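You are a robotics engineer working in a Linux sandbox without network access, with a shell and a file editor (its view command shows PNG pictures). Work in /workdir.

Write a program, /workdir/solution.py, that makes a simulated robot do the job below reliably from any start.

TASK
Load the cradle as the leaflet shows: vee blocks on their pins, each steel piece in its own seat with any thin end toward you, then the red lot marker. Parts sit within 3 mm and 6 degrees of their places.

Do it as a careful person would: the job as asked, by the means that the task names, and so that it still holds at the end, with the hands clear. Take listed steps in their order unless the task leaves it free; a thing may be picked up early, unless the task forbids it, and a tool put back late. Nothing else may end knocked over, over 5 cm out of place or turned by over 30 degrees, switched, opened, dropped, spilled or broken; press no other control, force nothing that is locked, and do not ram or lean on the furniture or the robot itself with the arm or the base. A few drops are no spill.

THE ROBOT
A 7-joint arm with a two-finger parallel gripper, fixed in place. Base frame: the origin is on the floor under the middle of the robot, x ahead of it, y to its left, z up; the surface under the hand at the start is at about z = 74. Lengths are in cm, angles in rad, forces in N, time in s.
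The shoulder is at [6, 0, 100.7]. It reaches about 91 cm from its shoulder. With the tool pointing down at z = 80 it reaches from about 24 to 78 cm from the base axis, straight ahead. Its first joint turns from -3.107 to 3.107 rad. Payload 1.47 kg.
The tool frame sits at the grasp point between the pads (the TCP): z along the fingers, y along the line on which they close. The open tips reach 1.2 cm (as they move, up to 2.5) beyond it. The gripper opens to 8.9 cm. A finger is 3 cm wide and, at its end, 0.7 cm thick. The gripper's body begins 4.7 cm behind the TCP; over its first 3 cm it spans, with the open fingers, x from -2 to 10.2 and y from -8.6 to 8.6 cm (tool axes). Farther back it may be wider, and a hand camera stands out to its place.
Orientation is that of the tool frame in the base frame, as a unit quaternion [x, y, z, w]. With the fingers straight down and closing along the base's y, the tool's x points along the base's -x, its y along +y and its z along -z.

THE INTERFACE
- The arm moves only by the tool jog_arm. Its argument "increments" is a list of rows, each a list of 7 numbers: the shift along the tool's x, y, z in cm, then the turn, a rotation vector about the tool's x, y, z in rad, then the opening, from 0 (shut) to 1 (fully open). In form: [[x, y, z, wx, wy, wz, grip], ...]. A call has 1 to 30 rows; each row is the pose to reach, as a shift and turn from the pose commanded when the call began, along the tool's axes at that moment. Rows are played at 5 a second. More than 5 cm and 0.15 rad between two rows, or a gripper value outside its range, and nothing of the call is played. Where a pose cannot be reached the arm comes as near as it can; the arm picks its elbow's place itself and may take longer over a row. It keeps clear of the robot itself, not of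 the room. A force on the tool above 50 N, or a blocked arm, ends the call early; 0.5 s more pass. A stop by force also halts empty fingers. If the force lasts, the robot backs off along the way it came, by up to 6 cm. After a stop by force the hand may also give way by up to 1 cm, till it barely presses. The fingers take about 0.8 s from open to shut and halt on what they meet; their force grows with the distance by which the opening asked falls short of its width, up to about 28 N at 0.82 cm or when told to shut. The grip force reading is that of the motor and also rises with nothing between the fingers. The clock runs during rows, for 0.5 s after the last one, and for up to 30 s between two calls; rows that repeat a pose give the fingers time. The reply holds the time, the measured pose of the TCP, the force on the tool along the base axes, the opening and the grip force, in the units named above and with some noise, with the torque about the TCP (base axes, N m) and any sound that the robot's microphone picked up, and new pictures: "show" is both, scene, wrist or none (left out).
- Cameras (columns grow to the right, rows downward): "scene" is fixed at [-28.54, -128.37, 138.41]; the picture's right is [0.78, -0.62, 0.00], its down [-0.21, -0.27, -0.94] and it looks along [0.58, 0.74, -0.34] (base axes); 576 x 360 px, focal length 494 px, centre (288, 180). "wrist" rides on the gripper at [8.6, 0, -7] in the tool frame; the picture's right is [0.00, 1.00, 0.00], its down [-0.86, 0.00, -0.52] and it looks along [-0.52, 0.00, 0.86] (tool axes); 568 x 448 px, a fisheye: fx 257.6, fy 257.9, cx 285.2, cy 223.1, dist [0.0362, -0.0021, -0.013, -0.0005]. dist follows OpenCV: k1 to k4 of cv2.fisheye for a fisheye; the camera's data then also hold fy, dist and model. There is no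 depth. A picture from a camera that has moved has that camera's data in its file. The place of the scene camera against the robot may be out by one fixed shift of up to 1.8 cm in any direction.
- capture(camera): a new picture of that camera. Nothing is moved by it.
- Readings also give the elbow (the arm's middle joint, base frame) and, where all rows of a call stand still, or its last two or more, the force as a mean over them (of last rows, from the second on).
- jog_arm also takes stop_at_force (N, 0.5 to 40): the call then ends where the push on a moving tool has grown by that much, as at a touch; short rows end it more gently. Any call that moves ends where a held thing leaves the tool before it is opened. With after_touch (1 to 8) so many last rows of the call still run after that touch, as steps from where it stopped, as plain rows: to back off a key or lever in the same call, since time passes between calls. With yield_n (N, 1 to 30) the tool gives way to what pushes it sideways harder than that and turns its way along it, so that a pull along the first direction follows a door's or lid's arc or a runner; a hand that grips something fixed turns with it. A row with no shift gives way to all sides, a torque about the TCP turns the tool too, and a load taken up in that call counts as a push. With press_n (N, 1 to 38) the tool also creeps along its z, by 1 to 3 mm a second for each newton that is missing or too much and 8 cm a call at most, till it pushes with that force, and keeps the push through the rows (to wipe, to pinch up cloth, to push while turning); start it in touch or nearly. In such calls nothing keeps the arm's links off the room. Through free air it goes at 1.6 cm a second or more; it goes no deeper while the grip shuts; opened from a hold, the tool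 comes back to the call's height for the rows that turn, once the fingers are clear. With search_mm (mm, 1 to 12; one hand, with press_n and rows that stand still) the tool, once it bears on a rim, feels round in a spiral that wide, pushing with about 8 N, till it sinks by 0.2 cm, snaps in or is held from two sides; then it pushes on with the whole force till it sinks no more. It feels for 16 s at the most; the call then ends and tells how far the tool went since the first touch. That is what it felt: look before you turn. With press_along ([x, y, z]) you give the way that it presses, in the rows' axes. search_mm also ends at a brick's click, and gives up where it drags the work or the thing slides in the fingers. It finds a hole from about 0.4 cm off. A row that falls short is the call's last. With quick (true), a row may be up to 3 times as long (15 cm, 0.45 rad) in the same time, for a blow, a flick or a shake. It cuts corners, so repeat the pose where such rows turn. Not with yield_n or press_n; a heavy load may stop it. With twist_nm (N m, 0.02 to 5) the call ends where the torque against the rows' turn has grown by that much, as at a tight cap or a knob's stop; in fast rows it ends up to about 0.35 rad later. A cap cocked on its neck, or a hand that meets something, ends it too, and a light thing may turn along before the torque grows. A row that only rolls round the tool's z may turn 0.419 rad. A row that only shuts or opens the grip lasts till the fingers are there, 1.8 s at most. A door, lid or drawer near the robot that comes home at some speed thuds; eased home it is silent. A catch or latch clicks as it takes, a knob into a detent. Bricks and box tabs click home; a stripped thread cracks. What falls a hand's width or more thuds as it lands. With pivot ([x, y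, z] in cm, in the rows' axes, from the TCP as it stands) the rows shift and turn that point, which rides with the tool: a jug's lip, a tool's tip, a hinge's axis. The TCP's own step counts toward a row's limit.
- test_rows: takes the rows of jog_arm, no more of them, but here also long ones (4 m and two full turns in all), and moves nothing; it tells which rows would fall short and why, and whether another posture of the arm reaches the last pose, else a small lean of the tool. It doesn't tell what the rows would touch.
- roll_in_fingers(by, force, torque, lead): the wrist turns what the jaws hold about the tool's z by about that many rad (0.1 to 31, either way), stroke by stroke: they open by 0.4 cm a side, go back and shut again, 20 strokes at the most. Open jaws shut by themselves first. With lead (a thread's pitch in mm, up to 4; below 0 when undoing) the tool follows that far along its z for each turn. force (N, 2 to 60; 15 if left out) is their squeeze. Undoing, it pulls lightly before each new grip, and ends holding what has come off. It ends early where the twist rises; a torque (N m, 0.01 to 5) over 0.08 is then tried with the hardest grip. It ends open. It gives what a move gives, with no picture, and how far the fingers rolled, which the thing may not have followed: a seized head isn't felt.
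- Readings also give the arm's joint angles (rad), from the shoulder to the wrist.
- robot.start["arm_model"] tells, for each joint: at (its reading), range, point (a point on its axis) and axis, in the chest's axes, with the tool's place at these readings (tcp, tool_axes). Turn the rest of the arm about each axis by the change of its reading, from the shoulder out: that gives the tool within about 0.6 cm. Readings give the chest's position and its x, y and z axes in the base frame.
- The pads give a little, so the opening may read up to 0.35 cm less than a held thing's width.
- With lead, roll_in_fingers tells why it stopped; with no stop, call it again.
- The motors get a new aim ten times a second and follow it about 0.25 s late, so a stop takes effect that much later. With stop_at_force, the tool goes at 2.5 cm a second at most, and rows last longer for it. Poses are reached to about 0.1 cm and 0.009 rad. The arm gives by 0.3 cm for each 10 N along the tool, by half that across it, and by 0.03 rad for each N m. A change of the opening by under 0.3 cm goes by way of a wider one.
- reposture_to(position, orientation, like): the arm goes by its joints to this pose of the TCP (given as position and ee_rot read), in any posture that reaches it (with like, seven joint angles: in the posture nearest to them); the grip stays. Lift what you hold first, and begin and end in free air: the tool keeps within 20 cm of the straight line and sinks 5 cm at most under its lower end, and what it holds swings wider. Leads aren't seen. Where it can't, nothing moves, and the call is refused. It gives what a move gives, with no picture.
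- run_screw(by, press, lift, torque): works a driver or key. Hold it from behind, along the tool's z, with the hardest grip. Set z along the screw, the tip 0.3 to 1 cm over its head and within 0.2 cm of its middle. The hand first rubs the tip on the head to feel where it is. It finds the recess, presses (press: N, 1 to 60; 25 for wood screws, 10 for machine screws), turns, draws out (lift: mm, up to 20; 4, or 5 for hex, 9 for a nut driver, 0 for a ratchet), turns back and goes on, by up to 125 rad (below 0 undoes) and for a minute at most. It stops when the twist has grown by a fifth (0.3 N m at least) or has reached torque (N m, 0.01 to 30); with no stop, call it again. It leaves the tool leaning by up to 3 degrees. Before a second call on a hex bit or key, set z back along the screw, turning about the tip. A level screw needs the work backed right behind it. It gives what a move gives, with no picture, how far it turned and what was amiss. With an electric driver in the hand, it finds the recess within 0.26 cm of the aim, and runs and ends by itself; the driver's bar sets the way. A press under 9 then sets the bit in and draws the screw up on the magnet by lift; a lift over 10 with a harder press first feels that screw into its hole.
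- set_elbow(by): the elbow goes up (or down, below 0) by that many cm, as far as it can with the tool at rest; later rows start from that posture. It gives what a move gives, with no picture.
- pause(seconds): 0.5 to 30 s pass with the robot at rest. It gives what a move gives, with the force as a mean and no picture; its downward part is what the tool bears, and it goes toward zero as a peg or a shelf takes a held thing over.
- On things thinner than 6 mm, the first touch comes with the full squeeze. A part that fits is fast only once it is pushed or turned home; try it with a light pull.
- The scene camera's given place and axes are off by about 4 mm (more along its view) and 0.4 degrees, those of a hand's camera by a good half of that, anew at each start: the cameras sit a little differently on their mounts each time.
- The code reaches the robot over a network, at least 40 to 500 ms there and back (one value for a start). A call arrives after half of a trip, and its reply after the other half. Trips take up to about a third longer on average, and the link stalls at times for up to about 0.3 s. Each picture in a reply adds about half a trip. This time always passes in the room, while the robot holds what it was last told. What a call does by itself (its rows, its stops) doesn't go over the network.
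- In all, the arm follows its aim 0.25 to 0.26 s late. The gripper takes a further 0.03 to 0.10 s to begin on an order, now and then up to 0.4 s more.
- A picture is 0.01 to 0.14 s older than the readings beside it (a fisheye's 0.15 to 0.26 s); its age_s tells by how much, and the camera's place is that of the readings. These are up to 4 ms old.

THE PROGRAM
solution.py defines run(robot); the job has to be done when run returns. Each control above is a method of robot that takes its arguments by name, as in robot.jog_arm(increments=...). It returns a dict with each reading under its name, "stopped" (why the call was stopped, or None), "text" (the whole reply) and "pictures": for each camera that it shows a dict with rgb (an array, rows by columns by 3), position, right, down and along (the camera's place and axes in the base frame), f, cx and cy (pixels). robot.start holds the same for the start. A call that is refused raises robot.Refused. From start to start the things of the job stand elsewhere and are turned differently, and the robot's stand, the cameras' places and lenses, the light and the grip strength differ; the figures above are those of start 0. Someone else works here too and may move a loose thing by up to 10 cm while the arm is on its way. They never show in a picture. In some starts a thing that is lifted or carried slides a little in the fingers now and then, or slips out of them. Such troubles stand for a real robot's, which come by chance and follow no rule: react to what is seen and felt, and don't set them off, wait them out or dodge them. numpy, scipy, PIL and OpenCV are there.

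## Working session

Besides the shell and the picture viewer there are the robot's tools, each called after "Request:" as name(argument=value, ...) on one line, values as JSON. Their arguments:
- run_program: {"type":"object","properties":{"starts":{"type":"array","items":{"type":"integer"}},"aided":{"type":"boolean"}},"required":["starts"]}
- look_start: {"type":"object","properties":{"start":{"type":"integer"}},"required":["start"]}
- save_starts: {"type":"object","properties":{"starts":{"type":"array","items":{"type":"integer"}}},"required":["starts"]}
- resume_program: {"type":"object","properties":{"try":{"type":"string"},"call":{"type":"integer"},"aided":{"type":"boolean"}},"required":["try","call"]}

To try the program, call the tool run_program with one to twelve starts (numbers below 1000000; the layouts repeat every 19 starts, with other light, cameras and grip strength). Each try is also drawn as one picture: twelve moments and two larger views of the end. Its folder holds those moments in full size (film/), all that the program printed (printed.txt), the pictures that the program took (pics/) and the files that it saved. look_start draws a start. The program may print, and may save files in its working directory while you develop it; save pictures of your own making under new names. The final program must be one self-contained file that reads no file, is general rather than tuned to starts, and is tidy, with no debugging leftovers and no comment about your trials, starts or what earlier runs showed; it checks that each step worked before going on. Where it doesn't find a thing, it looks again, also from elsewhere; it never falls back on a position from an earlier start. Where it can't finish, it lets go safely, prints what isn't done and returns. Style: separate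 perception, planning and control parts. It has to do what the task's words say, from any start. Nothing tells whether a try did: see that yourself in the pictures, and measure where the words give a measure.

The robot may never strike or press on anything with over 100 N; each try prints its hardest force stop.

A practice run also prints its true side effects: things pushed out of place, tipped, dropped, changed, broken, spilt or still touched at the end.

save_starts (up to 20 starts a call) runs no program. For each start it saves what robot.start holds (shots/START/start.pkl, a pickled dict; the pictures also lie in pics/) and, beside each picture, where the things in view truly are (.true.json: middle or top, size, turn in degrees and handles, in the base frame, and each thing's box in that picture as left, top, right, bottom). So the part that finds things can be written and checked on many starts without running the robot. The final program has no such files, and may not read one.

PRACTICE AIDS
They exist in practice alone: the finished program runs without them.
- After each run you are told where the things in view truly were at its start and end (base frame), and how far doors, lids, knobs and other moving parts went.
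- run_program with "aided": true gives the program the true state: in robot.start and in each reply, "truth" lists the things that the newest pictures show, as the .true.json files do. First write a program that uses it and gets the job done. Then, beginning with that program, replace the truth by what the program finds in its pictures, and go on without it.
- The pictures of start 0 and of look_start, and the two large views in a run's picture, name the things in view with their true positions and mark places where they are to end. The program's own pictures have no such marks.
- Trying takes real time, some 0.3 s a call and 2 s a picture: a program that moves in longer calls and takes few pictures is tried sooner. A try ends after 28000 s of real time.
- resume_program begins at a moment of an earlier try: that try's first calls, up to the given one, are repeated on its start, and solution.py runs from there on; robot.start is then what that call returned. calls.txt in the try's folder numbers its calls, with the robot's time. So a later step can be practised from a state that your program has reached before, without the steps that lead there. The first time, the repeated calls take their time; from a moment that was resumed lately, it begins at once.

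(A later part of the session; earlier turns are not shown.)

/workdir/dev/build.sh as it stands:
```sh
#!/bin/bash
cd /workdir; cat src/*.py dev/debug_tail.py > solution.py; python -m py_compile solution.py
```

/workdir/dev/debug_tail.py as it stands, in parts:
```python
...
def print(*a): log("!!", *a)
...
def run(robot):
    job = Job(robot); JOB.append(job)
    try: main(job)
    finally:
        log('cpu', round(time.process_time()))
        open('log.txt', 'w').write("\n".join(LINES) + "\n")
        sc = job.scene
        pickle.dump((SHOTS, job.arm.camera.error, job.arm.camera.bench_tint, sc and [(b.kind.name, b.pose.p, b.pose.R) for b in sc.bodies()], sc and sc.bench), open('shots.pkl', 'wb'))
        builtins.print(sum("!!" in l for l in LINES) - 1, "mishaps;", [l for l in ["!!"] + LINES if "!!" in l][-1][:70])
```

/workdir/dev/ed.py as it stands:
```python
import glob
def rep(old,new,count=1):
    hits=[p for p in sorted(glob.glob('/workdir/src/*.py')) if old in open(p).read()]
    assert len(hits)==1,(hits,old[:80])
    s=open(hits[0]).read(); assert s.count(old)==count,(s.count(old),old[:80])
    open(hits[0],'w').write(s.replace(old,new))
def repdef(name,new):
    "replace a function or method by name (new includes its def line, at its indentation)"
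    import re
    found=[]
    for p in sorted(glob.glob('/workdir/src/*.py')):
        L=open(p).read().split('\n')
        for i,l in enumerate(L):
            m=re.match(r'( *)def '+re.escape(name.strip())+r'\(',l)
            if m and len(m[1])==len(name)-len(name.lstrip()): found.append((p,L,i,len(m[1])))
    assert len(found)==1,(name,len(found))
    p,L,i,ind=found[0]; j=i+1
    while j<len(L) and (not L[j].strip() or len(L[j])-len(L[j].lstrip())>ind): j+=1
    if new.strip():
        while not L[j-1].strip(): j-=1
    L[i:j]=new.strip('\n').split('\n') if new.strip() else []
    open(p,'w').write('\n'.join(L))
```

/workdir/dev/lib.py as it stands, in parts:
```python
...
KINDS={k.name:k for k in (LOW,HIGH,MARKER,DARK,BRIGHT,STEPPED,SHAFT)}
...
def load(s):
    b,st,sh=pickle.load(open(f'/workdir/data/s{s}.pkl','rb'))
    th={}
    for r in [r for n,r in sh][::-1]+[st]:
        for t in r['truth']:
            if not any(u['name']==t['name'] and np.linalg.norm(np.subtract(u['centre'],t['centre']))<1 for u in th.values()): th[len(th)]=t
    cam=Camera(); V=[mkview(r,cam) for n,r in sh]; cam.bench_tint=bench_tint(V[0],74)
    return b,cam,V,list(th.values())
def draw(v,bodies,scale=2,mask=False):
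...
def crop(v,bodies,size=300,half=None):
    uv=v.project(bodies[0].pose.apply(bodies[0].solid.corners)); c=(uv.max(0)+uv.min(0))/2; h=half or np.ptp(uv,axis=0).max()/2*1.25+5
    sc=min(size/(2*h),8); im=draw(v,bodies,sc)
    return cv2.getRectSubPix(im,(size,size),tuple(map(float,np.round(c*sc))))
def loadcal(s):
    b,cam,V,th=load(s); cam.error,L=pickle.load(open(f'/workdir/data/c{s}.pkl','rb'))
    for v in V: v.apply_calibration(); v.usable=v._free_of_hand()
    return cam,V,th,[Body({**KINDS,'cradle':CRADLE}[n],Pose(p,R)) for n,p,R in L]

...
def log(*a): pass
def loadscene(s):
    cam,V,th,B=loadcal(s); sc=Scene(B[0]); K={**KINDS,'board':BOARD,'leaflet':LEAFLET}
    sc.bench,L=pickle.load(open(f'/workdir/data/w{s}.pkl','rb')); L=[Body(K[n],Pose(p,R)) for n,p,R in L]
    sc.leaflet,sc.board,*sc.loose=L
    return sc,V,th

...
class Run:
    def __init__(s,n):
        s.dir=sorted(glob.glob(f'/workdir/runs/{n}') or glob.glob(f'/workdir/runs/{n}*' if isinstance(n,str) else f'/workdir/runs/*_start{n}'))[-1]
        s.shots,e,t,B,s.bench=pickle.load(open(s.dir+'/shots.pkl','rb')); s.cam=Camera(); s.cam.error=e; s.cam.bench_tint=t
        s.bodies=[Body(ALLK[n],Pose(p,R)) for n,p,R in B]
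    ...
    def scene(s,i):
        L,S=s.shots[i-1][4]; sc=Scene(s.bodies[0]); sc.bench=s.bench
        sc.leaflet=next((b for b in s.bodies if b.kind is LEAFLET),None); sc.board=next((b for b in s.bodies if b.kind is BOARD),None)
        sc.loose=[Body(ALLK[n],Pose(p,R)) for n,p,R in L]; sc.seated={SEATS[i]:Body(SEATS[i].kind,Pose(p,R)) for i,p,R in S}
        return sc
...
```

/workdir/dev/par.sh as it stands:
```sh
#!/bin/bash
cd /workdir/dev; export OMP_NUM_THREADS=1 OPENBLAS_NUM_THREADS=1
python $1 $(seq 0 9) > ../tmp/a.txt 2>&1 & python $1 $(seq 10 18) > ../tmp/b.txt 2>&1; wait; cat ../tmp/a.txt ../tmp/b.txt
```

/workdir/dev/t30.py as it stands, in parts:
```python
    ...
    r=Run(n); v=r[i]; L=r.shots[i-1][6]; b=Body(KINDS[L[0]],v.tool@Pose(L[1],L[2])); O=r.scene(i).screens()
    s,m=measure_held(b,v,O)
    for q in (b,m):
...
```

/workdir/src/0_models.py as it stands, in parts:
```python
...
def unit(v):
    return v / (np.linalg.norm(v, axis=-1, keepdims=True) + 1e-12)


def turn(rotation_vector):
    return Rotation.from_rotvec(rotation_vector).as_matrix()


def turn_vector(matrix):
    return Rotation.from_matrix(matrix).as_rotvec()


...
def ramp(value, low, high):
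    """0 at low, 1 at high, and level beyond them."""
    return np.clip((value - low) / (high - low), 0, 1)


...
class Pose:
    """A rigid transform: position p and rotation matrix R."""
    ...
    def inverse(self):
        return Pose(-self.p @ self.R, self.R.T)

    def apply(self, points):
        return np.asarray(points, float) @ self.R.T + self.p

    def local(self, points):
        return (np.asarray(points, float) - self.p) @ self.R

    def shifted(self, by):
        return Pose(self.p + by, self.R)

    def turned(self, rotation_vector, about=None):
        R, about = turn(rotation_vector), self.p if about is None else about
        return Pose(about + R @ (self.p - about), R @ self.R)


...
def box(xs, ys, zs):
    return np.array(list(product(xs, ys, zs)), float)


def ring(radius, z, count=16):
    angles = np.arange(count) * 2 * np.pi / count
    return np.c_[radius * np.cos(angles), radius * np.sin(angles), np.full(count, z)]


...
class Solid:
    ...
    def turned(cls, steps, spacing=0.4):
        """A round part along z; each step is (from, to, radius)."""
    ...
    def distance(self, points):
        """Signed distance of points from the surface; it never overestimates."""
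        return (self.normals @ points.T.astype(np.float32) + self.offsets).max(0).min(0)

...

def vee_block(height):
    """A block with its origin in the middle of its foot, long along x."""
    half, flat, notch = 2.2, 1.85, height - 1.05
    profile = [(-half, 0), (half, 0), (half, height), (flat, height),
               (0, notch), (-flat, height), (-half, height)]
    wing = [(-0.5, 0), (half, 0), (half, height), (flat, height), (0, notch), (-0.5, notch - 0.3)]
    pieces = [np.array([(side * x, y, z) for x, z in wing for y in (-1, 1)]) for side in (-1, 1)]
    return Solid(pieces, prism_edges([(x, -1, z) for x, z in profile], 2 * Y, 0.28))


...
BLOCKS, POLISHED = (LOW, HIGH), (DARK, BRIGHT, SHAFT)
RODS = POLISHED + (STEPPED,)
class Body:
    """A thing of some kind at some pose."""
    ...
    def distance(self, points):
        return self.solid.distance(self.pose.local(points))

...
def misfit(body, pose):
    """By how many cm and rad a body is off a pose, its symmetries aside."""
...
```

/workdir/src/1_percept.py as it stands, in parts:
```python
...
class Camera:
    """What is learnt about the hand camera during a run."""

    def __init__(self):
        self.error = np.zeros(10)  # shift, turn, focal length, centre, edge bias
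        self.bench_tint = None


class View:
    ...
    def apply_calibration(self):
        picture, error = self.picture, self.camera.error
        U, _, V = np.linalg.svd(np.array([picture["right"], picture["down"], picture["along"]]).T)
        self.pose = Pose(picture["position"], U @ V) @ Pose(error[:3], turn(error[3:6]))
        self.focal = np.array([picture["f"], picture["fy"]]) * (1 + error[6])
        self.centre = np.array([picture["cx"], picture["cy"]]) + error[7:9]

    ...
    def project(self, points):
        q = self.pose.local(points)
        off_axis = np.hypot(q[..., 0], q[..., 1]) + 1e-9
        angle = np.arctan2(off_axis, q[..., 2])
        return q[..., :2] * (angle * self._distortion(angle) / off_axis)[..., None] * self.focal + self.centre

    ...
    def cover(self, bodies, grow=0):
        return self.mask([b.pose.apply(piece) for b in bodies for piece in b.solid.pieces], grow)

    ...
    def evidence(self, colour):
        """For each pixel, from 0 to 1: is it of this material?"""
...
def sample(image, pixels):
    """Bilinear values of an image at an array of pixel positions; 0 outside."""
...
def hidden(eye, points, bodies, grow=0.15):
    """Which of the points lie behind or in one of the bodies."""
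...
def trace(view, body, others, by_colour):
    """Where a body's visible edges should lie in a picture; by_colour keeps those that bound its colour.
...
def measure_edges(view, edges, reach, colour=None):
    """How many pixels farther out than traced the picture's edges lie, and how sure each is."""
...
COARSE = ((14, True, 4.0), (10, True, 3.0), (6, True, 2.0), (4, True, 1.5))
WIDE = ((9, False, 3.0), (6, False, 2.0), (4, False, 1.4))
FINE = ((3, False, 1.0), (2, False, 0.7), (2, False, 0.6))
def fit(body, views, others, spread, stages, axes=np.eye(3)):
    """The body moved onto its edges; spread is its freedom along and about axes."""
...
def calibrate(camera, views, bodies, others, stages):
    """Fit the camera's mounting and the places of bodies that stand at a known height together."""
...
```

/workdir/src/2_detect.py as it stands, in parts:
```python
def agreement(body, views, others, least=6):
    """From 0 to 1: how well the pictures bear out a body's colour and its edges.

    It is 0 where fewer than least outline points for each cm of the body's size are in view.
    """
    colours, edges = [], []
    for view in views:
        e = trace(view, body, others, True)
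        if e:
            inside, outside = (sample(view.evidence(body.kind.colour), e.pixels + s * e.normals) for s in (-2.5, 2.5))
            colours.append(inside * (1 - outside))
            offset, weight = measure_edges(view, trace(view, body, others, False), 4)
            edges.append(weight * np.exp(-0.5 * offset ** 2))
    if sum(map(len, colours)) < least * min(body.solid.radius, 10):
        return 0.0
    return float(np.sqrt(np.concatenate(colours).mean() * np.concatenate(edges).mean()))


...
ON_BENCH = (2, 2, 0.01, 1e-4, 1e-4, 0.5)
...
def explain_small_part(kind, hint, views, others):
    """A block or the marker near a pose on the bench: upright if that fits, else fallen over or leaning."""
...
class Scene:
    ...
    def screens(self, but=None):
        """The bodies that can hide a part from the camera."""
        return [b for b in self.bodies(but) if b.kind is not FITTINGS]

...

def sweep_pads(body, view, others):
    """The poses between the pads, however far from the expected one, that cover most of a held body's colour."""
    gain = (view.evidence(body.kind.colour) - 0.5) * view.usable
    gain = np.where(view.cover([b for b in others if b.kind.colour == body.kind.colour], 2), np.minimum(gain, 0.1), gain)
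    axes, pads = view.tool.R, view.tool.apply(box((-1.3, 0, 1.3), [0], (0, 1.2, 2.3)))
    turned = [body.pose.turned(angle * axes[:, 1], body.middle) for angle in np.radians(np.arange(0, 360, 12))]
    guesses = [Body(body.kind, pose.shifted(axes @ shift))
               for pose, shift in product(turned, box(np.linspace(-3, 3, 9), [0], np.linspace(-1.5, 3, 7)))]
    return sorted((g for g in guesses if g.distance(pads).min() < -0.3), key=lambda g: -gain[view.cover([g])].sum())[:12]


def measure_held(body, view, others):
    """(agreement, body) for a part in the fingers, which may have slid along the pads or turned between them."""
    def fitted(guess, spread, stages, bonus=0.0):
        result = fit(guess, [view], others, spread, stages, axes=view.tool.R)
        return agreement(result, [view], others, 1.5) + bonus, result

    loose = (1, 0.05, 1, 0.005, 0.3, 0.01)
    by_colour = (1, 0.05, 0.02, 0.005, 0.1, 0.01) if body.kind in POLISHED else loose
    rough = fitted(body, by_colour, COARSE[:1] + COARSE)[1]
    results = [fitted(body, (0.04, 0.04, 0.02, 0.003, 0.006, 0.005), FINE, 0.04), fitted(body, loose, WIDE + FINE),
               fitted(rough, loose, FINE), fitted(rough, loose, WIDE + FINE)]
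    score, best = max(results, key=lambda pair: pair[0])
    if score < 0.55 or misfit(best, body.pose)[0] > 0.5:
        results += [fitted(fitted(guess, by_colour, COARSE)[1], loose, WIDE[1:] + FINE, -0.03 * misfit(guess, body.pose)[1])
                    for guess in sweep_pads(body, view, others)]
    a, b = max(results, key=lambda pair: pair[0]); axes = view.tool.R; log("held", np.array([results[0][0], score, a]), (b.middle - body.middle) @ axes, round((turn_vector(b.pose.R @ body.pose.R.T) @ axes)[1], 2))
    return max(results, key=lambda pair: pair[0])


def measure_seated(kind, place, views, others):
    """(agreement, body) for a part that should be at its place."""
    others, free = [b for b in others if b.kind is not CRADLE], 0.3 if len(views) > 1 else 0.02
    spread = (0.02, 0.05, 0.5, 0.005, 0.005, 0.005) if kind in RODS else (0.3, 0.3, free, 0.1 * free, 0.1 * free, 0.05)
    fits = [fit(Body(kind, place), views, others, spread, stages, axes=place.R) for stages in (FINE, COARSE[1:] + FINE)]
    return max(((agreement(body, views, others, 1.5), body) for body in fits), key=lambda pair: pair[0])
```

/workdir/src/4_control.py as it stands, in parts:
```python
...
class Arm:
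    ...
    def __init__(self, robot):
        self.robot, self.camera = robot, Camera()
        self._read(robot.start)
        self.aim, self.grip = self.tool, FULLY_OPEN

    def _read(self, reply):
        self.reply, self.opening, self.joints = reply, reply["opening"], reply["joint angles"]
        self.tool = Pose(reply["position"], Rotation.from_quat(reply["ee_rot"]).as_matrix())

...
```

View /workdir/tmp/m1.png

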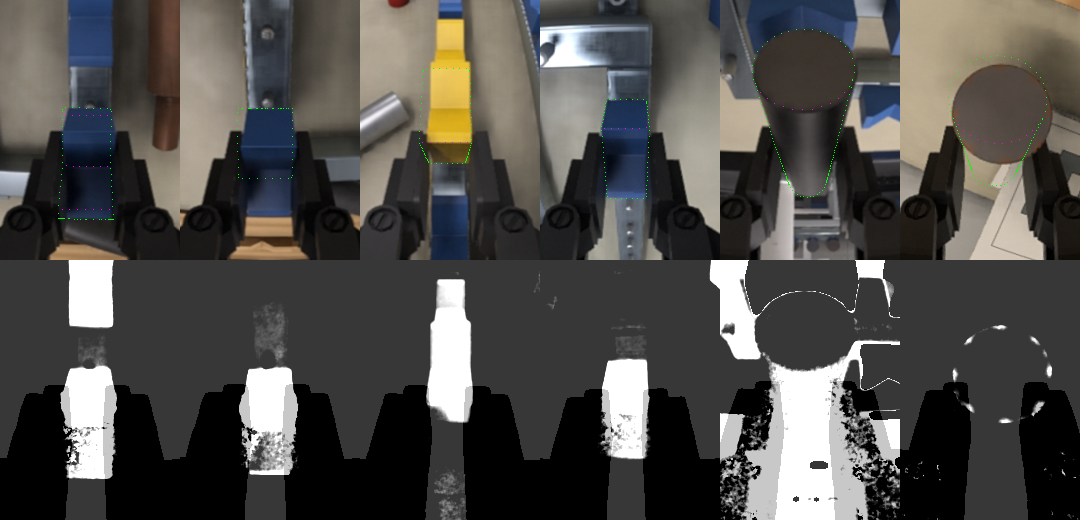

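```bash
cd /workdir/dev && cat > e1.py <<'E'
from ed import *
rep('''def vee_block(height):''','''PIN_HOLES = np.array([(-1.25, 0, 0), (1.25, 0, 0)])  # in the foot of a block


def vee_block(height):''')
repdef('agreement','''
def holes_show(block, view, others):
    """From 0 to 1 for each of a block's pin holes that should be in view: is there a dark spot?"""
    eye, holes = view.pose.p, block.pose.apply(PIN_HOLES)
    facing = unit(holes - eye) @ block.pose.R[:, 2] > 0.3
    holes = holes[facing & sample(view.usable, view.project(holes)) & ~hidden(eye, holes, others)]
    middle, rim = (sample(view.rgb, view.project(holes[:, None] + ring(radius, 0, 8) @ block.pose.R.T)).sum(-1) + 12
                   for radius in (0.12, 0.65))
    return ramp(np.sort(middle)[:, 2] / np.sort(rim)[:, 1], 0.9, 0.7)


def wrong_way_up(block, views, others):
    """From 0 to 1: are the pin holes missing from a block's foot, or do they show where its vee should be?"""
    flipped = Body(block.kind, block.pose.turned(np.pi * block.pose.R[:, 0], block.middle))
    signs = [sign for view in views for sign in (*(1 - holes_show(block, view, others)), *holes_show(flipped, view, others))]
    return np.mean(signs) if signs else 0.0


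def agreement(body, views, others, least=6):
    """From 0 to 1: how well the pictures bear out a body's colour and its edges.

    It is 0 where fewer than least outline points for each cm of the body's size are in view.
    """
    alike = [b for b in others if b.kind.colour == body.kind.colour]
    colours, supports, shares = [], [], []
    for view in views:
        rim, edges = (trace(view, body, others, by_colour) for by_colour in (True, False))
        if rim and edges:
            inside, outside = (sample(view.evidence(body.kind.colour), rim.pixels + s * rim.normals) for s in (-2.5, 2.5))
            backed = hidden(view.pose.p, view.pose.p + 5 * (rim.points - view.pose.p), alike)
            colours += list(inside * (1 - outside * np.where(backed, 0.5, 1)))
            offset, weight = measure_edges(view, edges, 4)
            tolerance = np.maximum(1, 0.05 * np.linalg.norm(edges.pull, axis=1))
            supports += list(weight * np.exp(-0.5 * (offset / tolerance) ** 2))
            shares += list(np.where(edges.outer, 1, 0.4))
    if len(colours) < least * min(body.solid.radius, 10):
        return 0.0
    doubt = wrong_way_up(body, views, others) if body.kind in BLOCKS else 0
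    return float(np.sqrt(np.mean(colours) * np.average(supports, weights=shares)) * (1 - 0.6 * doubt))
''')
repdef('sweep_pads','''
def poses_between_pads(body, tool):
    """The places to which a held body may have slid or turned."""
    pads, spin = tool.apply(box((-1.3, 0, 1.3), [0], (0, 1.2, 2.3))), tool.R[:, 1]
    if body.kind in RODS:
        pivot = body.pose.apply(Z * body.pose.local(tool.apply(2 * Z)))
        poses = [body.pose.shifted(slide * tool.R[:, 2]).turned(angle * spin, pivot)
                 for angle, slide in product(np.radians(np.arange(-170, 170, 4)), (0, 0.6))]
    else:
        poses = [body.pose.turned(angle * spin, body.middle).shifted(tool.R @ shift) for angle, shift in
                 product(np.radians(np.arange(-96, 97, 12)), box(np.linspace(-3, 3, 9), [0], np.linspace(-1.5, 3, 7)))]
    return [b for b in (Body(body.kind, pose) for pose in poses) if b.distance(pads).min() < -0.3]


def colour_gain(kind, view, others):
    """For each pixel, what a held part gains by covering it; a part that covers all of its colour gains about 1."""
    gain = (view.evidence(kind.colour) - 0.4) * view.usable
    gain = np.where(view.cover([b for b in others if b.kind.colour == kind.colour], 2), np.minimum(gain, 0.1), gain)
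    return gain
''')
repdef('measure_held','''
def measure_held(body, view, others):
    """(agreement, body) for a part in the fingers, which may have slid along the pads or turned between them."""
    def fitted(guess, spread, stages):
        result = fit(guess, [view], others, spread, stages, axes=view.tool.R)
        return agreement(result, [view], others, 1.5), result

    def covered(guess):
        return 0.0 if body.kind in RODS else gain[view.cover([guess])].sum() / max(0.6 * expected.sum(), 100)

    def likelihood(guess):
        shift, angle = misfit(guess, body.pose)
        return 0.5 * covered(guess) - 0.06 * ramp(shift + 2 * angle, 0.1, 0.4) - (0.05 if body.kind in RODS else 0.15) * angle

    expected = view.cover([body]) & view.usable
    gain = (view.evidence(body.kind.colour) - 0.4) * view.usable
    gain = np.where(view.cover([b for b in others if b.kind.colour == body.kind.colour], 2), np.minimum(gain, 0.1), gain)
    loose = (1, 0.05, 1, 0.005, 0.3, 0.01)
    by_colour = (1, 0.05, 0.02, 0.005, 0.1, 0.01) if body.kind in POLISHED else loose
    rough = fitted(body, by_colour, COARSE[:1] + COARSE)[1]
    results = [fitted(body, (0.04, 0.04, 0.02, 0.003, 0.006, 0.005), FINE), fitted(body, loose, WIDE + FINE),
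               fitted(rough, loose, FINE), fitted(rough, loose, WIDE + FINE)]
    score, best = max(results, key=lambda pair: pair[0] + likelihood(pair[1]))
    if score < 0.55 or misfit(best, body.pose)[0] > 0.5:
        guesses = poses_between_pads(body, view.tool)
        if body.kind in RODS:
            guesses = sorted(guesses, key=lambda guess: -edge_support(guess, view, 8))[:12]
        else:
            guesses = [fitted(guess, loose, COARSE)[1] for guess in sorted(guesses, key=likelihood)[-12:]]
        results += [fitted(guess, loose, WIDE + FINE) for guess in guesses]
    a, b = max(results, key=lambda pair: pair[0] + likelihood(pair[1])); axes = view.tool.R; log("held", np.array([results[0][0], score, a]), (b.middle - body.middle) @ axes, round((turn_vector(b.pose.R @ body.pose.R.T) @ axes)[1], 2))
    return max(results, key=lambda pair: pair[0] + likelihood(pair[1]))
''')
repdef('colour_gain','''
def edge_support(body, view, reach):
    """The share of a body's outline that has a clear edge within some pixels."""
    edges = trace(view, body, [], False)
    if edges is None:
        return 0.0
    offset, weight = measure_edges(view, edges, reach)
    return np.sum(weight * np.exp(-2 * (offset / reach) ** 2)) / (len(weight) + 10)
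''')
E
cp -r ../src ../tmp/src_a; python e1.py; cat > t31.py <<'E'
import lib,os
from lib import *
D=[d for d in pickle.load(open('../data/held.pkl','rb')) if d[0]>'015']; part=int(sys.argv[1]); mode=sys.argv[2]; rng=np.random.default_rng(1); last=None; E={}
step=int(sys.argv[3]) if len(sys.argv)>3 else 1
for n,i,k,d in D[part::2*step] if mode!='moved' else [d for d in D if np.linalg.norm(d[3])>.35][part::2]:
    if n!=last: r=Run(n); last=n
    v=r[i]; L=r.shots[i-1][6]; b=Body(KINDS[k],v.tool@Pose(L[1],L[2])); O=r.scene(i).screens(); tr=b.middle+v.tool.R@d; g=b
    if mode in('slide','turn'):
        if np.linalg.norm(d)>.3: continue
        sh=np.array([rng.uniform(-.7,.7),0,-rng.uniform(0,1.6 if b.kind not in RODS else .6)]); an=rng.uniform(-.2,.2) if mode=='slide' else rng.uniform(-1.3,1.3)
        g=Body(b.kind,b.pose.turned(an*v.tool.R[:,1],v.tool.apply(1.8*Z)).shifted(v.tool.R@sh*(1 if mode=='slide' else .3)))
    s,m=measure_held(g,v,O); e=(m.middle-tr)@v.tool.R; a=misfit(m,b.pose)[1]
    bad=np.linalg.norm(e)>.35 or (a>.15 and np.linalg.norm(d)<.3)
    E.setdefault(k[:4],[]).append((bad,e[0],e[2],s))
    if mode=='moved' or (mode=='plain' and (bad or s<.45)): print(n,i,k[:4],round(s,2),e.round(2),round(a,2))
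pickle.dump(E,open(f'../tmp/E{part}.pkl','wb'))
E
cat > held.sh <<'E'
#!/bin/bash
cd /workdir/dev; export OMP_NUM_THREADS=1 OPENBLAS_NUM_THREADS=1
python t31.py 0 $@ & python t31.py 1 $@; wait
python - <<'P'
import pickle,numpy as np
A,B=(pickle.load(open(f'../tmp/E{i}.pkl','rb')) for i in (0,1))
for k in sorted({*A,*B}):
    e=np.array(A.get(k,[])+B.get(k,[])); g=e[e[:,0]==0]; print(k,f'bad {int(e[:,0].sum())}/{len(e)} (scores {e[e[:,0]==1,3].round(2)}) rms',np.sqrt((g[:,1:3]**2).mean(0)).round(3),'score',np.percentile(g[:,3],[5,50]).round(2) if len(g) else '')
P
E
chmod +x held.sh; time ./held.sh plain; ./held.sh moved
```

```text
016_start16 85 rust 0.4 [ 0.66  0.03 -0.29] 2.35
018_start2 41 low  0.49 [ 0.43 -0.01 -0.34] 0.13
018_start9 57 low  0.28 [-0.09 -0.03  0.23] 0.07
016_start16 111 lot  0.83 [ 0.33  0.01 -0.21] 0.22
018_start0 83 low  0.68 [ 0.51  0.05 -0.77] 0.26
018_start14 116 rust 0.22 [-0.7   0.14  0.02] 0.16
018_start2 19 low  0.37 [-0.2   0.01  0.27] 0.07
018_start2 32 low  0.8 [ 0.03 -0.04  0.42] 0.38
018_start9 49 low  0.59 [-0.42 -0.08  0.5 ] 0.08
brig bad 0/13 (scores []) rms [0.052 0.048] score [0.7  0.75]
dark bad 0/14 (scores []) rms [0.072 0.09 ] score [0.62 0.73]
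flan bad 0/13 (scores []) rms [0.073 0.107] score [0.61 0.68]
high bad 0/27 (scores []) rms [0.083 0.059] score [0.72 0.9 ]
lot  bad 1/14 (scores [0.83]) rms [0.093 0.132] score [0.7  0.82]
low  bad 4/175 (scores [0.68 0.8  0.59 0.49]) rms [0.086 0.073] score [0.61 0.87]
rust bad 2/33 (scores [0.22 0.4 ]) rms [0.073 0.08 ] score [0.64 0.86]
016_start16 85 rust 0.4 [ 0.66  0.03 -0.29] 2.35
018_start13 64 high 0.77 [-0.05  0.03  0.08] 0.01
018_start14 116 rust 0.22 [-0.7   0.14  0.02] 0.16
018_start6 91 rust 0.71 [ 0.07 -0.02  0.08] 0.4
016_start16 111 lot  0.83 [ 0.33  0.01 -0.21] 0.22
018_start14 91 rust 0.89 [ 0.05  0.04 -0.02] 0.38
018_start2 14 low  0.88 [ 0.1  -0.05 -0.02] 0.0
high bad 0/1 (scores []) rms [0.051 0.083] score [0.77 0.77]
lot  bad 1/1 (scores [0.83]) rms [nan nan] score 
low  bad 0/1 (scores []) rms [0.095 0.024] score [0.88 0.88]
rust bad 2/4 (scores [0.4  0.22]) rms [0.062 0.062] score [0.72 0.8 ]
real	0m18.505s
user	0m32.943s
sys	0m0.787s
<stdin>:4: RuntimeWarning: Mean of empty slice.
numpy/_core/_methods.py:136: RuntimeWarning: invalid value encountered in divide
  ret = um.true_divide(
```

```bash
cd /workdir/dev && cat > t30.py <<'E'
from lib import *
ims=[]
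for n,i in (('018_start0',83),('016_start16',111),('018_start14',116)):
    r=Run(n); v=r[i]; L=r.shots[i-1][6]; b=Body(KINDS[L[0]],v.tool@Pose(L[1],L[2])); O=r.scene(i).screens()
    s,m=measure_held(b,v,O); t=fit(b,[v],O,(0.04, 0.04, 0.02, 0.003, 0.006, 0.005),FINE,v.tool.R)
    for q in (t,m):
        e2=trace(v,q,O,False); off,w=measure_edges(v,e2,4)
        print(n,i,agreement(q,[v],O,1.5),q.kind in BLOCKS and wrong_way_up(q,[v],O), (w*np.exp(-.5*off**2))[e2.outer].mean().round(2),(w*np.exp(-.5*off**2))[~e2.outer].mean().round(2),((v.evidence(q.kind.colour)-.4)*v.usable)[v.cover([q])].sum())
        im=draw(v,[q],3)[3*180:3*350,3*234:3*340]; ims.append(np.uint8(255*(im/255)**.6))
cv2.imwrite('../tmp/m1.png',np.hstack(ims[:4]))
E
python t30.py; ./held.sh slide 2; ./held.sh turn 2
```

```text
018_start0 83 0.46947530888460454 0.0 0.43 0.27 1597.5195
018_start0 83 0.6818410329953556 0.0 0.75 0.26 1591.553
016_start16 111 0.0 False 0.1 0.22 662.3338
016_start16 111 0.8258217806517569 False 0.82 0.37 2132.8625
018_start14 116 0.09672750402707436 False 0.09 0.0 -3220.148
018_start14 116 0.22441335909544344 False 0.39 0.11 -2483.809
brig bad 1/4 (scores [0.56]) rms [0.044 0.045] score [0.66 0.72]
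dark bad 3/6 (scores [0.62 0.55 0.61]) rms [0.075 0.126] score [0.59 0.73]
flan bad 1/8 (scores [0.41]) rms [0.067 0.123] score [0.6  0.67]
high bad 1/15 (scores [0.7]) rms [0.084 0.097] score [0.81 0.89]
lot  bad 1/6 (scores [0.74]) rms [0.106 0.058] score [0.78 0.83]
low  bad 15/86 (scores [0.89 0.69 0.71 0.74 0.65 0.85 0.6  0.8  0.71 0.44 0.73 0.71 0.64 0.83
 0.84]) rms [0.097 0.099] score [0.7  0.88]
rust bad 3/15 (scores [0.62 0.62 0.45]) rms [0.071 0.087] score [0.72 0.86]
brig bad 0/4 (scores []) rms [0.046 0.053] score [0.66 0.73]
dark bad 0/6 (scores []) rms [0.053 0.082] score [0.61 0.72]
flan bad 0/8 (scores []) rms [0.059 0.093] score [0.58 0.67]
high bad 11/15 (scores [0.71 0.79 0.61 0.67 0.88 0.75 0.87 0.77 0.81 0.78 0.72]) rms [0.105 0.057] score [0.81 0.86]
lot  bad 4/6 (scores [0.62 0.64 0.65 0.65]) rms [0.08  0.041] score [0.83 0.88]
low  bad 49/86 (scores [0.79 0.84 0.84 0.71 0.69 0.37 0.68 0.66 0.71 0.72 0.68 0.77 0.59 0.8
 0.78 0.81 0.62 0.78 0.82 0.37 0.83 0.68 0.7  0.4  0.78 0.82 0.86 0.36
 0.7  0.73 0.35 0.62 0.67 0.7  0.65 0.75 0.85 0.66 0.77 0.72 0.88 0.81
 0.78 0.65 0.61 0.77 0.76 0.67 0.8 ]) rms [0.087 0.091] score [0.69 0.88]
rust bad 0/15 (scores []) rms [0.063 0.098] score [0.63 0.86]
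```

View /workdir/tmp/m1.png

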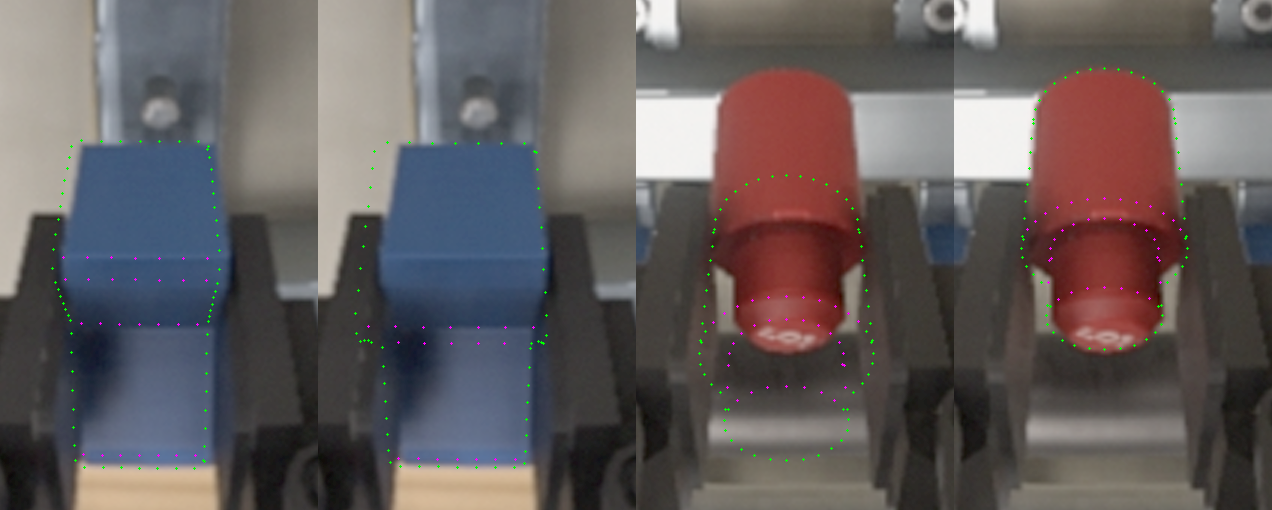

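```bash
cd /workdir/dev && cat > t32.py <<'E'
from lib import *
D=[d for d in pickle.load(open('../data/held.pkl','rb')) if d[0]>'015']
for n in sorted({d[0] for d in D}):
    r=Run(n); A=[]
    for _,i,k,d in [d for d in D if d[0]==n and np.linalg.norm(d[3])<.3 and 'vee' in d[2]]:
        v=r[i]; L=r.shots[i-1][6]; b=Body(KINDS[k],v.tool@Pose(L[1],L[2])); O=r.scene(i).screens()
        m=fit(b,[v],O,(0.1,0.3,0.02,.003,.006,.005),WIDE[1:]+FINE,v.tool.R); A.append(np.r_[((m.middle-b.middle)@v.tool.R)[:2],d])
    L=open(r.dir+'/log.txt').read()
    if len(A)>3: print(n,'fit',np.median(A,0)[:2].round(2),np.std(A,0)[:2].round(2),'truth',np.mean(A,0)[2:].round(2),r.cam.error.round(3),'felt',L.count('] felt'))
E
python t32.py
```

```text
015_start12 fit [-0.07  0.01] [0.03 0.02] truth [ 0.03  0.   -0.03] [ 0.141 -0.168 -0.16   0.     0.001 -0.003  0.002 -0.496 -0.108 -0.198] felt 2
015_start14 fit [-0.04  0.01] [0.03 0.02] truth [-0.01  0.01 -0.05] [-0.093  0.066  0.004 -0.004 -0.003 -0.001  0.004 -0.618 -0.179 -0.18 ] felt 8
015_start16 fit [0.01 0.01] [0.06 0.01] truth [-0.05 -0.   -0.03] [-0.033  0.303 -0.424 -0.003  0.003  0.002  0.003 -0.409 -0.158 -0.212] felt 6
015_start5 fit [0.04 0.07] [0.05 0.01] truth [-0.02  0.02  0.01] [ 0.065  0.135  0.018 -0.001  0.002  0.001  0.001 -0.052  0.009 -0.153] felt 18
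015_start7 fit [ 0.08 -0.06] [0.03 0.01] truth [ 0.16  0.   -0.  ] [ 0.03   0.059 -0.222 -0.002  0.003 -0.004  0.003 -0.746  0.049 -0.279] felt 0
015_start9 fit [-0.02 -0.  ] [0.02 0.02] truth [ 0.08  0.01 -0.01] [ 0.158  0.114  0.164 -0.002  0.001  0.    -0.    -0.309  0.097 -0.283] felt 3
016_start16 fit [0.   0.02] [0.03 0.01] truth [-0.02 -0.02 -0.01] [-0.018  0.326 -0.386 -0.002  0.004  0.002  0.002 -0.127 -0.173 -0.215] felt 2
017_start7 fit [ 0.   -0.05] [0.07 0.02] truth [ 0.05 -0.    0.01] [ 0.022  0.042 -0.18  -0.003  0.004 -0.004  0.002 -0.585  0.118 -0.28 ] felt 0
018_start0 fit [-0.03  0.11] [0.05 0.05] truth [ 0.01  0.   -0.02] [ 0.145 -0.052  0.686 -0.003 -0.002 -0.002 -0.     0.199  0.115 -0.255] felt 4
018_start1 fit [ 0.02 -0.01] [0.03 0.02] truth [ 0.06 -0.   -0.01] [ 0.12   0.011  0.304 -0.005 -0.003 -0.003  0.003  0.023  0.26  -0.298] felt 1
018_start10 fit [-0.04  0.07] [0.04 0.02] truth [ 0.03  0.02 -0.04] [ 0.021 -0.156 -0.124 -0.003  0.002  0.001  0.    -0.594 -0.361 -0.164] felt 6
018_start11 fit [-0.04  0.02] [0.04 0.01] truth [ 0.03 -0.01 -0.01] [-0.04  -0.04   0.348  0.    -0.001 -0.     0.    -0.386 -0.523 -0.218] felt 0
018_start13 fit [-0.01  0.06] [0.04 0.01] truth [ 0.06  0.01 -0.01] [-0.082 -0.037  0.461  0.003 -0.     0.002 -0.001 -0.289 -0.613 -0.223] felt 5
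018_start14 fit [-0.03 -0.03] [0.03 0.02] truth [-0.01  0.   -0.04] [-0.118  0.029 -0.005 -0.005 -0.002 -0.003  0.003 -0.287 -0.033 -0.17 ] felt 1
018_start15 fit [-0.04  0.05] [0.04 0.02] truth [-0.   -0.   -0.01] [ 0.109  0.034  0.406 -0.001 -0.002 -0.003  0.001  0.008 -0.317 -0.247] felt 4
018_start2 fit [-0.01 -0.03] [0.04 0.02] truth [-0.02  0.   -0.02] [ 0.249 -0.208  0.219 -0.001  0.001  0.003  0.001  0.081 -0.3   -0.24 ] felt 24
018_start3 fit [-0.04  0.03] [0.06 0.06] truth [-0.04 -0.   -0.01] [ 0.363  0.073  0.461 -0.003  0.002 -0.002  0.002 -0.352  0.213 -0.217] felt 4
018_start5 fit [-0.    0.06] [0.03 0.01] truth [-0.03 -0.   -0.02] [ 0.055  0.154  0.011 -0.001  0.001  0.     0.001 -0.488  0.143 -0.153] felt 6
018_start6 fit [-0.04 -0.01] [0.04 0.01] truth [ 0.01 -0.01 -0.03] [ 0.155  0.053 -0.5   -0.     0.001 -0.001  0.002 -0.109 -0.124 -0.322] felt 1
018_start9 fit [-0.02 -0.02] [0.05 0.04] truth [ 0.01  0.02 -0.  ] [ 0.139  0.045  0.085 -0.002  0.    -0.     0.002 -0.687 -0.688 -0.271] felt 4
```

```bash
cd /workdir/dev && cat > t33.py <<'E'
import lib
from lib import *
C={0:(59,-11),1:(59,-11),8:(59,-11),11:(59,-11),2:(49,-26),3:(49,-16),4:(59,-16),12:(59,-16),5:(44,19),6:(54,-21),9:(54,-21),7:(54,-11),10:(49,-21),16:(49,-21),13:(54,9),14:(64,-6),15:(54,-6),17:(53.04,23.35),18:(49,-11)}
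D=pickle.load(open('../data/held.pkl','rb'))
def lateral(r,n):
    A=[]
    for _,i,k,d in [d for d in D if d[0]==n and np.linalg.norm(d[3])<.3 and 'vee' in d[2]]:
        v=r[i]; L=r.shots[i-1][6]; b=Body(KINDS[k],v.tool@Pose(L[1],L[2])); O=r.scene(i).screens()
        m=fit(b,[v],O,(0.3,0.3,0.02,.003,.006,.005),WIDE[1:]+FINE,v.tool.R); A.append(((m.middle-b.middle)@v.tool.R-d*[1,0,0])[:2])
    return np.median(A,0).round(2)
for n in sys.argv[1:]:
    n='018_start'+n; r=Run(n); c=np.r_[C[int(n[9:])],74]+[.06,0,0]; V=[r[i] for i in range(1,12)]; sc=r.scene(12)
    print(n,(sc.cradle.pose.p-c).round(2),turn_vector(sc.cradle.pose.R)[2].round(4),lateral(r,n),'age',V[3].picture.get('age_s'))
    print('   per view',*[(fit(sc.cradle,[v],[],ON_BENCH,FINE+FINE).pose.p-sc.cradle.pose.p)[:2].round(2) for v in V[7:]])
    st=[sc.cradle]+[b for b in sc.loose if b.kind in BLOCKS and b.pose.R[2,2]>.9999]
    calibrate(r.cam,V,st,[b for b in sc.screens() if b not in st],FINE*2)
    print('   more',(sc.cradle.pose.p-c).round(2),lateral(r,n),r.cam.error)
E
export OMP_NUM_THREADS=1 OPENBLAS_NUM_THREADS=1; python t33.py 0 2 3 > ../tmp/a.txt & python t33.py 5 10 11 > ../tmp/b.txt; wait; cat ../tmp/a.txt ../tmp/b.txt
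```

```text
018_start0 [ 0.1   0.01 -0.02] -0.0 [-0.05  0.1 ] age 0.187
   per view [-0.    0.07] [-0.03 -0.04] [0.03 0.  ] [0.01 0.02]
   more [ 0.1   0.01 -0.02] [-0.05  0.1 ] [ 0.142 -0.05   0.686 -0.003 -0.002 -0.002 -0.     0.225  0.119 -0.25 ]
018_start2 [ 0.    0.16 -0.03] 0.0001 [ 0.06 -0.04] age 0.26
   per view [0.01 0.03] [ 0.02 -0.04] [0.01 0.04] [-0.03 -0.08]
   more [ 0.    0.16 -0.03] [ 0.06 -0.04] [ 0.25  -0.208  0.212 -0.001  0.001  0.003  0.001  0.097 -0.282 -0.237]
018_start3 [ 0.1   0.16 -0.02] 0.0004 [0.06 0.03] age 0.239
   per view [-0.    0.05] [-0.03 -0.05] [-0.01  0.02] [-0.03 -0.06]
   more [ 0.09  0.17 -0.02] [0.07 0.03] [ 0.363  0.067  0.463 -0.003  0.002 -0.002  0.002 -0.288  0.211 -0.22 ]
018_start5 [ 0.09  0.12 -0.01] 0.0002 [0.03 0.06] age 0.159
   per view [-0.02  0.05] [ 0.04 -0.08] [0.01 0.  ] [-0.    0.01]
   more [ 0.09  0.12 -0.01] [0.03 0.06] [ 0.056  0.154  0.011 -0.001  0.001  0.     0.001 -0.466  0.136 -0.152]
018_start10 [ 0.07 -0.03 -0.03] -0.0007 [-0.1   0.07] age 0.195
   per view [0.   0.06] [-0.01  0.01] [-0.    0.02] [ 0.03 -0.06]
   more [ 0.07 -0.04 -0.03] [-0.1   0.07] [ 0.022 -0.157 -0.127 -0.003  0.002  0.001  0.    -0.572 -0.37  -0.165]
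018_start11 [ 0.   -0.13 -0.03] -0.0006 [-0.09  0.02] age 0.18
   per view [-0.01  0.05] [-0.02  0.  ] [-0.01  0.01] [0.02 0.02]
   more [ 0.   -0.13 -0.03] [-0.09  0.02] [-0.041 -0.039  0.347 -0.    -0.001 -0.     0.    -0.415 -0.505 -0.219]
```

```bash
cd /workdir/dev && cat > t34.py <<'E'
from lib import *
for n in '0 2 3 5 10 11'.split():
    r=Run('018_start'+n); A=[];b=[];W=[]
    for pic,p,R,*_ in r.shots:
        A.append(np.c_[R,np.eye(3)]); b.append(np.array(pic['position'])-p)
        W.append(turn_vector(np.array([pic["right"], pic["down"], pic["along"]]).T@(R@np.array([[0,1,0],[-.857,0,-.515],[-.515,0,.857]]).T).T))
    x,res,*_=np.linalg.lstsq(np.vstack(A),np.hstack(b),rcond=None); w,res2,*_=np.linalg.lstsq(np.vstack(A),np.hstack(W),rcond=None)
    print(n,x,np.sqrt(res/len(b)/3),w*1000,np.sqrt(res2/len(b)/3)*1000)
E
python t34.py
```

```text
0 [ 8.565  0.003 -7.032  0.086  0.006  0.063] [0.016] [ 0.126 -2.247 -0.779 -0.089  0.054  0.621] [0.768]
2 [ 8.568 -0.    -7.033 -0.034  0.068  0.061] [0.016] [-0.153 -2.498  0.081  1.846 -0.658  0.651] [0.754]
3 [ 8.565 -0.001 -7.032  0.064  0.06   0.062] [0.017] [-0.06  -2.448 -0.487  1.881 -0.648 -0.613] [0.851]
5 [ 8.566 -0.002 -7.039  0.053  0.046  0.04 ] [0.017] [-0.146 -2.374 -0.205  1.642  0.351 -0.269] [0.784]
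10 [ 8.566  0.001 -7.048  0.055 -0.021  0.026] [0.017] [-0.054 -2.151 -0.085 -0.57   0.184 -0.375] [0.759]
11 [ 8.566  0.    -7.026 -0.016 -0.067  0.057] [0.017] [ 0.005 -2.335  0.14  -1.076 -0.289 -0.5  ] [0.765]
```

```bash
cd /workdir/dev && cat > e2.py <<'E'
from ed import *
rep('''    def __init__(self):
        self.error = np.zeros(10)''','''    def __init__(self, picture, tool):
        U, _, V = np.linalg.svd(np.array([picture["right"], picture["down"], picture["along"]]).T)
        self.mount = tool.inverse() @ Pose(picture["position"], U @ V)
        self.error = np.zeros(10)''')
rep('''        U, _, V = np.linalg.svd(np.array([picture["right"], picture["down"], picture["along"]]).T)
        self.pose = Pose(picture["position"], U @ V) @ Pose(error[:3], turn(error[3:6]))''','''        self.pose = self.tool @ self.camera.mount @ Pose(error[:3], turn(error[3:6]))''')
rep('''        self.robot, self.camera = robot, Camera()
        self._read(robot.start)
''','''        self.robot = robot
        self._read(robot.start)
        self.camera = Camera(robot.start["pictures"]["wrist"], self.tool)
''')
E
python e2.py; python - <<'E'
s=open('lib.py').read()
s=s.replace("s.cam=Camera(); s.cam.error=e","s.cam=Camera(s.shots[0][0],Pose(*s.shots[0][1:3])); s.cam.error=e[:10]; s.cam.mount=Pose(e[10:13],turn(e[13:])) if len(e)>10 else s.cam.mount")
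s=s.replace("cam=Camera(); V=","cam=Camera(st['pictures']['wrist'],Pose(st['position'],Rotation.from_quat(st['ee_rot']).as_matrix())); V=")
open('lib.py','w').write(s)
s=open('debug_tail.py').read()
s=s.replace("job.arm.camera.error,","np.r_[job.arm.camera.error, job.arm.camera.mount.p, turn_vector(job.arm.camera.mount.R)],")
open('debug_tail.py','w').write(s)
s=open('t33.py').read()
i=s.index("    print(n,(sc"); j=s.index("    st=[")
s=s[:i]+s[j:]+"    print('   per view',*[(fit(sc.cradle,[v],[],ON_BENCH,FINE+FINE).pose.p-sc.cradle.pose.p)[:2].round(2) for v in V[7:]])\n"
s=s.replace("'   more'","n")
open('t33.py','w').write(s)
E
export OMP_NUM_THREADS=1 OPENBLAS_NUM_THREADS=1; python t33.py 0 2 3 > ../tmp/a.txt & python t33.py 5 10 11 > ../tmp/b.txt; wait; cat ../tmp/a.txt ../tmp/b.txt; python -c "
import pickle;b,st,sh=pickle.load(open('../data/s0.pkl','rb'));print(st['pictures'].keys(), sh[2][1]['ee_rot'])"
```

```text
018_start0 [ 0.01  0.03 -0.02] [-0.01  0.03] [ 0.184  0.016  0.665 -0.002 -0.003 -0.003  0.     0.011 -0.288 -0.238]
   per view [-0.    0.04] [-0.01 -0.05] [0.07 0.03] [-0.01 -0.  ]
018_start2 [ 0.02  0.04 -0.03] [ 0.   -0.04] [ 0.326 -0.233  0.251 -0.002  0.002  0.003 -0.001  0.103 -0.16  -0.222]
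   per view [0.01 0.06] [ 0.02 -0.03] [0.02 0.04] [-0.01 -0.14]
018_start3 [ 0.02  0.04 -0.02] [ 0.03 -0.03] [ 0.421  0.121  0.548 -0.001  0.002 -0.002  0.    -0.669 -0.362 -0.209]
   per view [0.   0.06] [-0.01 -0.04] [-0.01  0.1 ] [-0.03 -0.06]
018_start5 [ 0.03 -0.   -0.01] [-0.05  0.02] [ 0.143  0.266  0.083 -0.001  0.003 -0.001  0.     0.133  0.276 -0.158]
   per view [-0.    0.05] [ 0.04 -0.06] [0.03 0.01] [-0.04 -0.  ]
018_start10 [ 0.03  0.01 -0.03] [-0.05  0.01] [-0.015 -0.088 -0.13  -0.003  0.004  0.001  0.001 -0.193 -0.244 -0.162]
   per view [0.01 0.07] [ 0.01 -0.01] [-0.02  0.07] [ 0.01 -0.03]
018_start11 [ 0.01  0.01 -0.03] [-0.02 -0.  ] [-0.132 -0.024  0.333  0.002 -0.003  0.001  0.001 -0.688 -1.01  -0.206]
   per view [0.   0.02] [-0.02 -0.03] [-0.01  0.01] [-0.   -0.09]
dict_keys(['scene', 'wrist']) [0.971, 0.084, 0.221, -0.018]
```

```bash
cd /workdir/dev && cat > recal.py <<'E'
from lib import *
N=sorted({d[0] for d in pickle.load(open('../data/held.pkl','rb')) if d[0]>'015'})
for n in N[int(sys.argv[1])::2]:
    r=Run(n); V=[r[i] for i in range(1,12)]; sc=r.scene(12)
    st=[sc.cradle]+[b for b in sc.loose if b.kind in BLOCKS and b.pose.R[2,2]>.9999]
    calibrate(r.cam,V,st,[b for b in sc.screens() if b not in st],FINE*2)
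    print(n[3:],((sc.cradle.pose.p[:2]+.44)%1-.5).round(2),end='; ')
    pickle.dump((r.shots,np.r_[r.cam.error,r.cam.mount.p,turn_vector(r.cam.mount.R)],r.cam.bench_tint,[(b.kind.name,b.pose.p,b.pose.R) for b in r.bodies],r.bench),open(r.dir+'/shots.pkl','wb'))
E
export OMP_NUM_THREADS=1 OPENBLAS_NUM_THREADS=1; python recal.py 0 > ../tmp/a.txt & python recal.py 1 > ../tmp/b.txt; wait; cat ../tmp/a.txt ../tmp/b.txt; echo; ./held.sh plain; ./held.sh slide 2
```

```text
_start12 [ 0.   -0.04]; _start16 [ 0.01 -0.04]; _start7 [ 0.   -0.05]; _start16 [ 0.01 -0.05]; _start0 [ 0.01 -0.03]; _start10 [ 0.03 -0.05]; _start13 [ 0.   -0.06]; _start15 [ 0.   -0.01]; _start3 [ 0.02 -0.02]; _start6 [ 0.01 -0.05]; _start14 [ 0.02 -0.06]; _start5 [ 0.02 -0.05]; _start9 [ 0.   -0.04]; _start7 [ 0.   -0.05]; _start1 [ 0.02 -0.05]; _start11 [ 0.01 -0.05]; _start14 [ 0.04 -0.03]; _start2 [ 0.02 -0.02]; _start5 [ 0.03 -0.06]; _start9 [ 0.01 -0.05]; 
016_start16 85 rust 0.48 [ 0.48  0.   -0.22] 2.3
018_start2 41 low  0.45 [ 0.5  -0.02 -0.56] 0.19
018_start9 57 low  0.35 [-0.14 -0.01  0.26] 0.07
018_start14 116 rust 0.34 [-0.37  0.12 -0.26] 0.2
018_start2 19 low  0.3 [ 0.   -0.    0.01] 0.0
018_start2 32 low  0.8 [-0.01 -0.06  0.39] 0.41
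018_start2 67 low  0.57 [-0.17  0.02  0.4 ] 0.33
018_start9 49 low  0.53 [-0.24 -0.11  0.39] 0.05
brig bad 0/13 (scores []) rms [0.046 0.045] score [0.7  0.75]
dark bad 0/14 (scores []) rms [0.076 0.089] score [0.61 0.74]
flan bad 0/13 (scores []) rms [0.052 0.082] score [0.61 0.68]
high bad 0/27 (scores []) rms [0.065 0.066] score [0.79 0.92]
lot  bad 0/14 (scores []) rms [0.074 0.119] score [0.76 0.84]
low  bad 4/175 (scores [0.8  0.57 0.53 0.45]) rms [0.071 0.082] score [0.76 0.89]
rust bad 2/33 (scores [0.34 0.48]) rms [0.059 0.086] score [0.77 0.86]
brig bad 0/4 (scores []) rms [0.039 0.047] score [0.66 0.73]
dark bad 4/6 (scores [0.65 0.57 0.61 0.6 ]) rms [0.067 0.167] score [0.59 0.66]
flan bad 1/8 (scores [0.58]) rms [0.055 0.064] score [0.59 0.67]
high bad 1/15 (scores [0.56]) rms [0.075 0.094] score [0.8  0.92]
lot  bad 1/6 (scores [0.74]) rms [0.078 0.092] score [0.8  0.85]
low  bad 5/86 (scores [0.86 0.79 0.59 0.37 0.86]) rms [0.075 0.11 ] score [0.69 0.89]
rust bad 2/15 (scores [0.63 0.63]) rms [0.07  0.087] score [0.8  0.86]
```

```bash
cd /workdir/dev && cat t11.py; grep -l "c{s}.pkl','wb'" *.py
```

```text
from lib import *
for s in map(int,sys.argv[1:]):
    cam,V,th,B=loadcal(s); t0=time.time()
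    sc=Scene(B[0]); sc.find_furniture(V[:7]); sc.find_parts(V[:7]); out=''
    for b in sc.loose:
        t=min(th,key=lambda t:np.linalg.norm(b.middle-t['centre'])); e=np.linalg.norm(b.middle-t['centre']-[0,0,.1])
        if e>.3 or t['name']!=b.kind.name: out+=f' {b.kind.name}/{t["name"]} e{e:.1f}'
    print(s,[k.name for k in sc.missing()],out,round(time.time()-t0,1))
    pickle.dump((sc.bench,[(x.kind.name,x.pose.p,x.pose.R) for x in [sc.leaflet,sc.board]+sc.loose]),open(f'../data/w{s}.pkl','wb'))
t4.py
```

```bash
cd /workdir/dev && cat > t35.py <<'E'
from lib import *
for s in map(int,sys.argv[1:]):
    cam,V,th,B=loadcal(s); sc,_,_=loadscene(s); sc.cradle.pose.p[2]=73.98
    st=[sc.cradle]+[b for b in sc.loose if b.kind in BLOCKS and b.pose.R[2,2]>.9999]
    for b in st: b.pose.p[2]=73.98
    calibrate(cam,V,st,[b for b in sc.screens() if b not in st],WIDE+FINE*2)
    pickle.dump((cam.error,[(b.kind.name,b.pose.p,b.pose.R) for b in st]),open(f'../data/c{s}.pkl','wb'))
E
./par.sh t35.py; ./par.sh t11.py
```

```text
0 []  9.3
1 []  9.2
2 []  6.7
3 []  9.9
4 []  8.6
5 []  9.3
6 []  8.4
7 []  7.9
8 []  8.3
9 []  6.7
10 []  8.2
11 []  dark round blank/dark round blank e0.3 8.4
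12 []  9.1
13 []  8.3
14 []  9.4
15 []  9.3
16 []  6.1
17 []  9.0
18 []  9.1
```

```bash
cd /workdir/dev && cat > t36.py <<'E'
from lib import *
ims=[]
for n,I in (('018_start2',(16,17,20,21,29,30,37,38)),('018_start3',(42,59)),('018_start0',(46,69,106,111)),('018_start9',(55,58,59)),):
    r=Run(n)
    for i in I:
        v=r[i]; sc=r.scene(i); t=min((t for j in (i-1,i,i+1) for t in r.shots[j][5] if 'vee' in t['name']),key=lambda t:np.linalg.norm(t['centre']-v.tool.apply(8*Z)))
        c=np.array(t['centre']); O=[b for b in sc.screens() if b.kind not in BLOCKS or np.linalg.norm(b.middle-c)>1.5]
        s,b=explain_small_part(KINDS[t['name']],Pose([c[0]+.4,c[1]-.3,sc.height+2.5*(c[2]>77)],turn(.3*Z)),[v],O)
        im=crop(v,[b],180); cv2.putText(im,f'{i} {s:.2f} {b.pose.R[2,2]:.1f} e{np.linalg.norm(b.middle-c):.1f}',(2,14),0,.45,(0,255,255),1); ims.append(im)
ims+=[ims[0]*0]*(-len(ims)%6)
cv2.imwrite('../tmp/m1.png',np.vstack([np.hstack(ims[i:i+6]) for i in range(0,len(ims),6)]))
E
python t36.py
```

```text
Traceback (most recent call last):
  File "/workdir/dev/t36.py", line 6, in <module>
    v=r[i]; sc=r.scene(i); t=min((t for j in (i-1,i,i+1) for t in r.shots[j][5] if 'vee' in t['name']),key=lambda t:np.linalg.norm(t['centre']-v.tool.apply(8*Z)))
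                             ~~~^^^^^^^^^^^^^^^^^^^^^^^^^^^^^^^^^^^^^^^^^^^^^^^^^^^^^^^^^^^^^^^^^^^^^^^^^^^^^^^^^^^^^^^^^^^^^^^^^^^^^^^^^^^^^^^^^^^^^^^^^^^^^^^^^^
ValueError: min() iterable argument is empty
```

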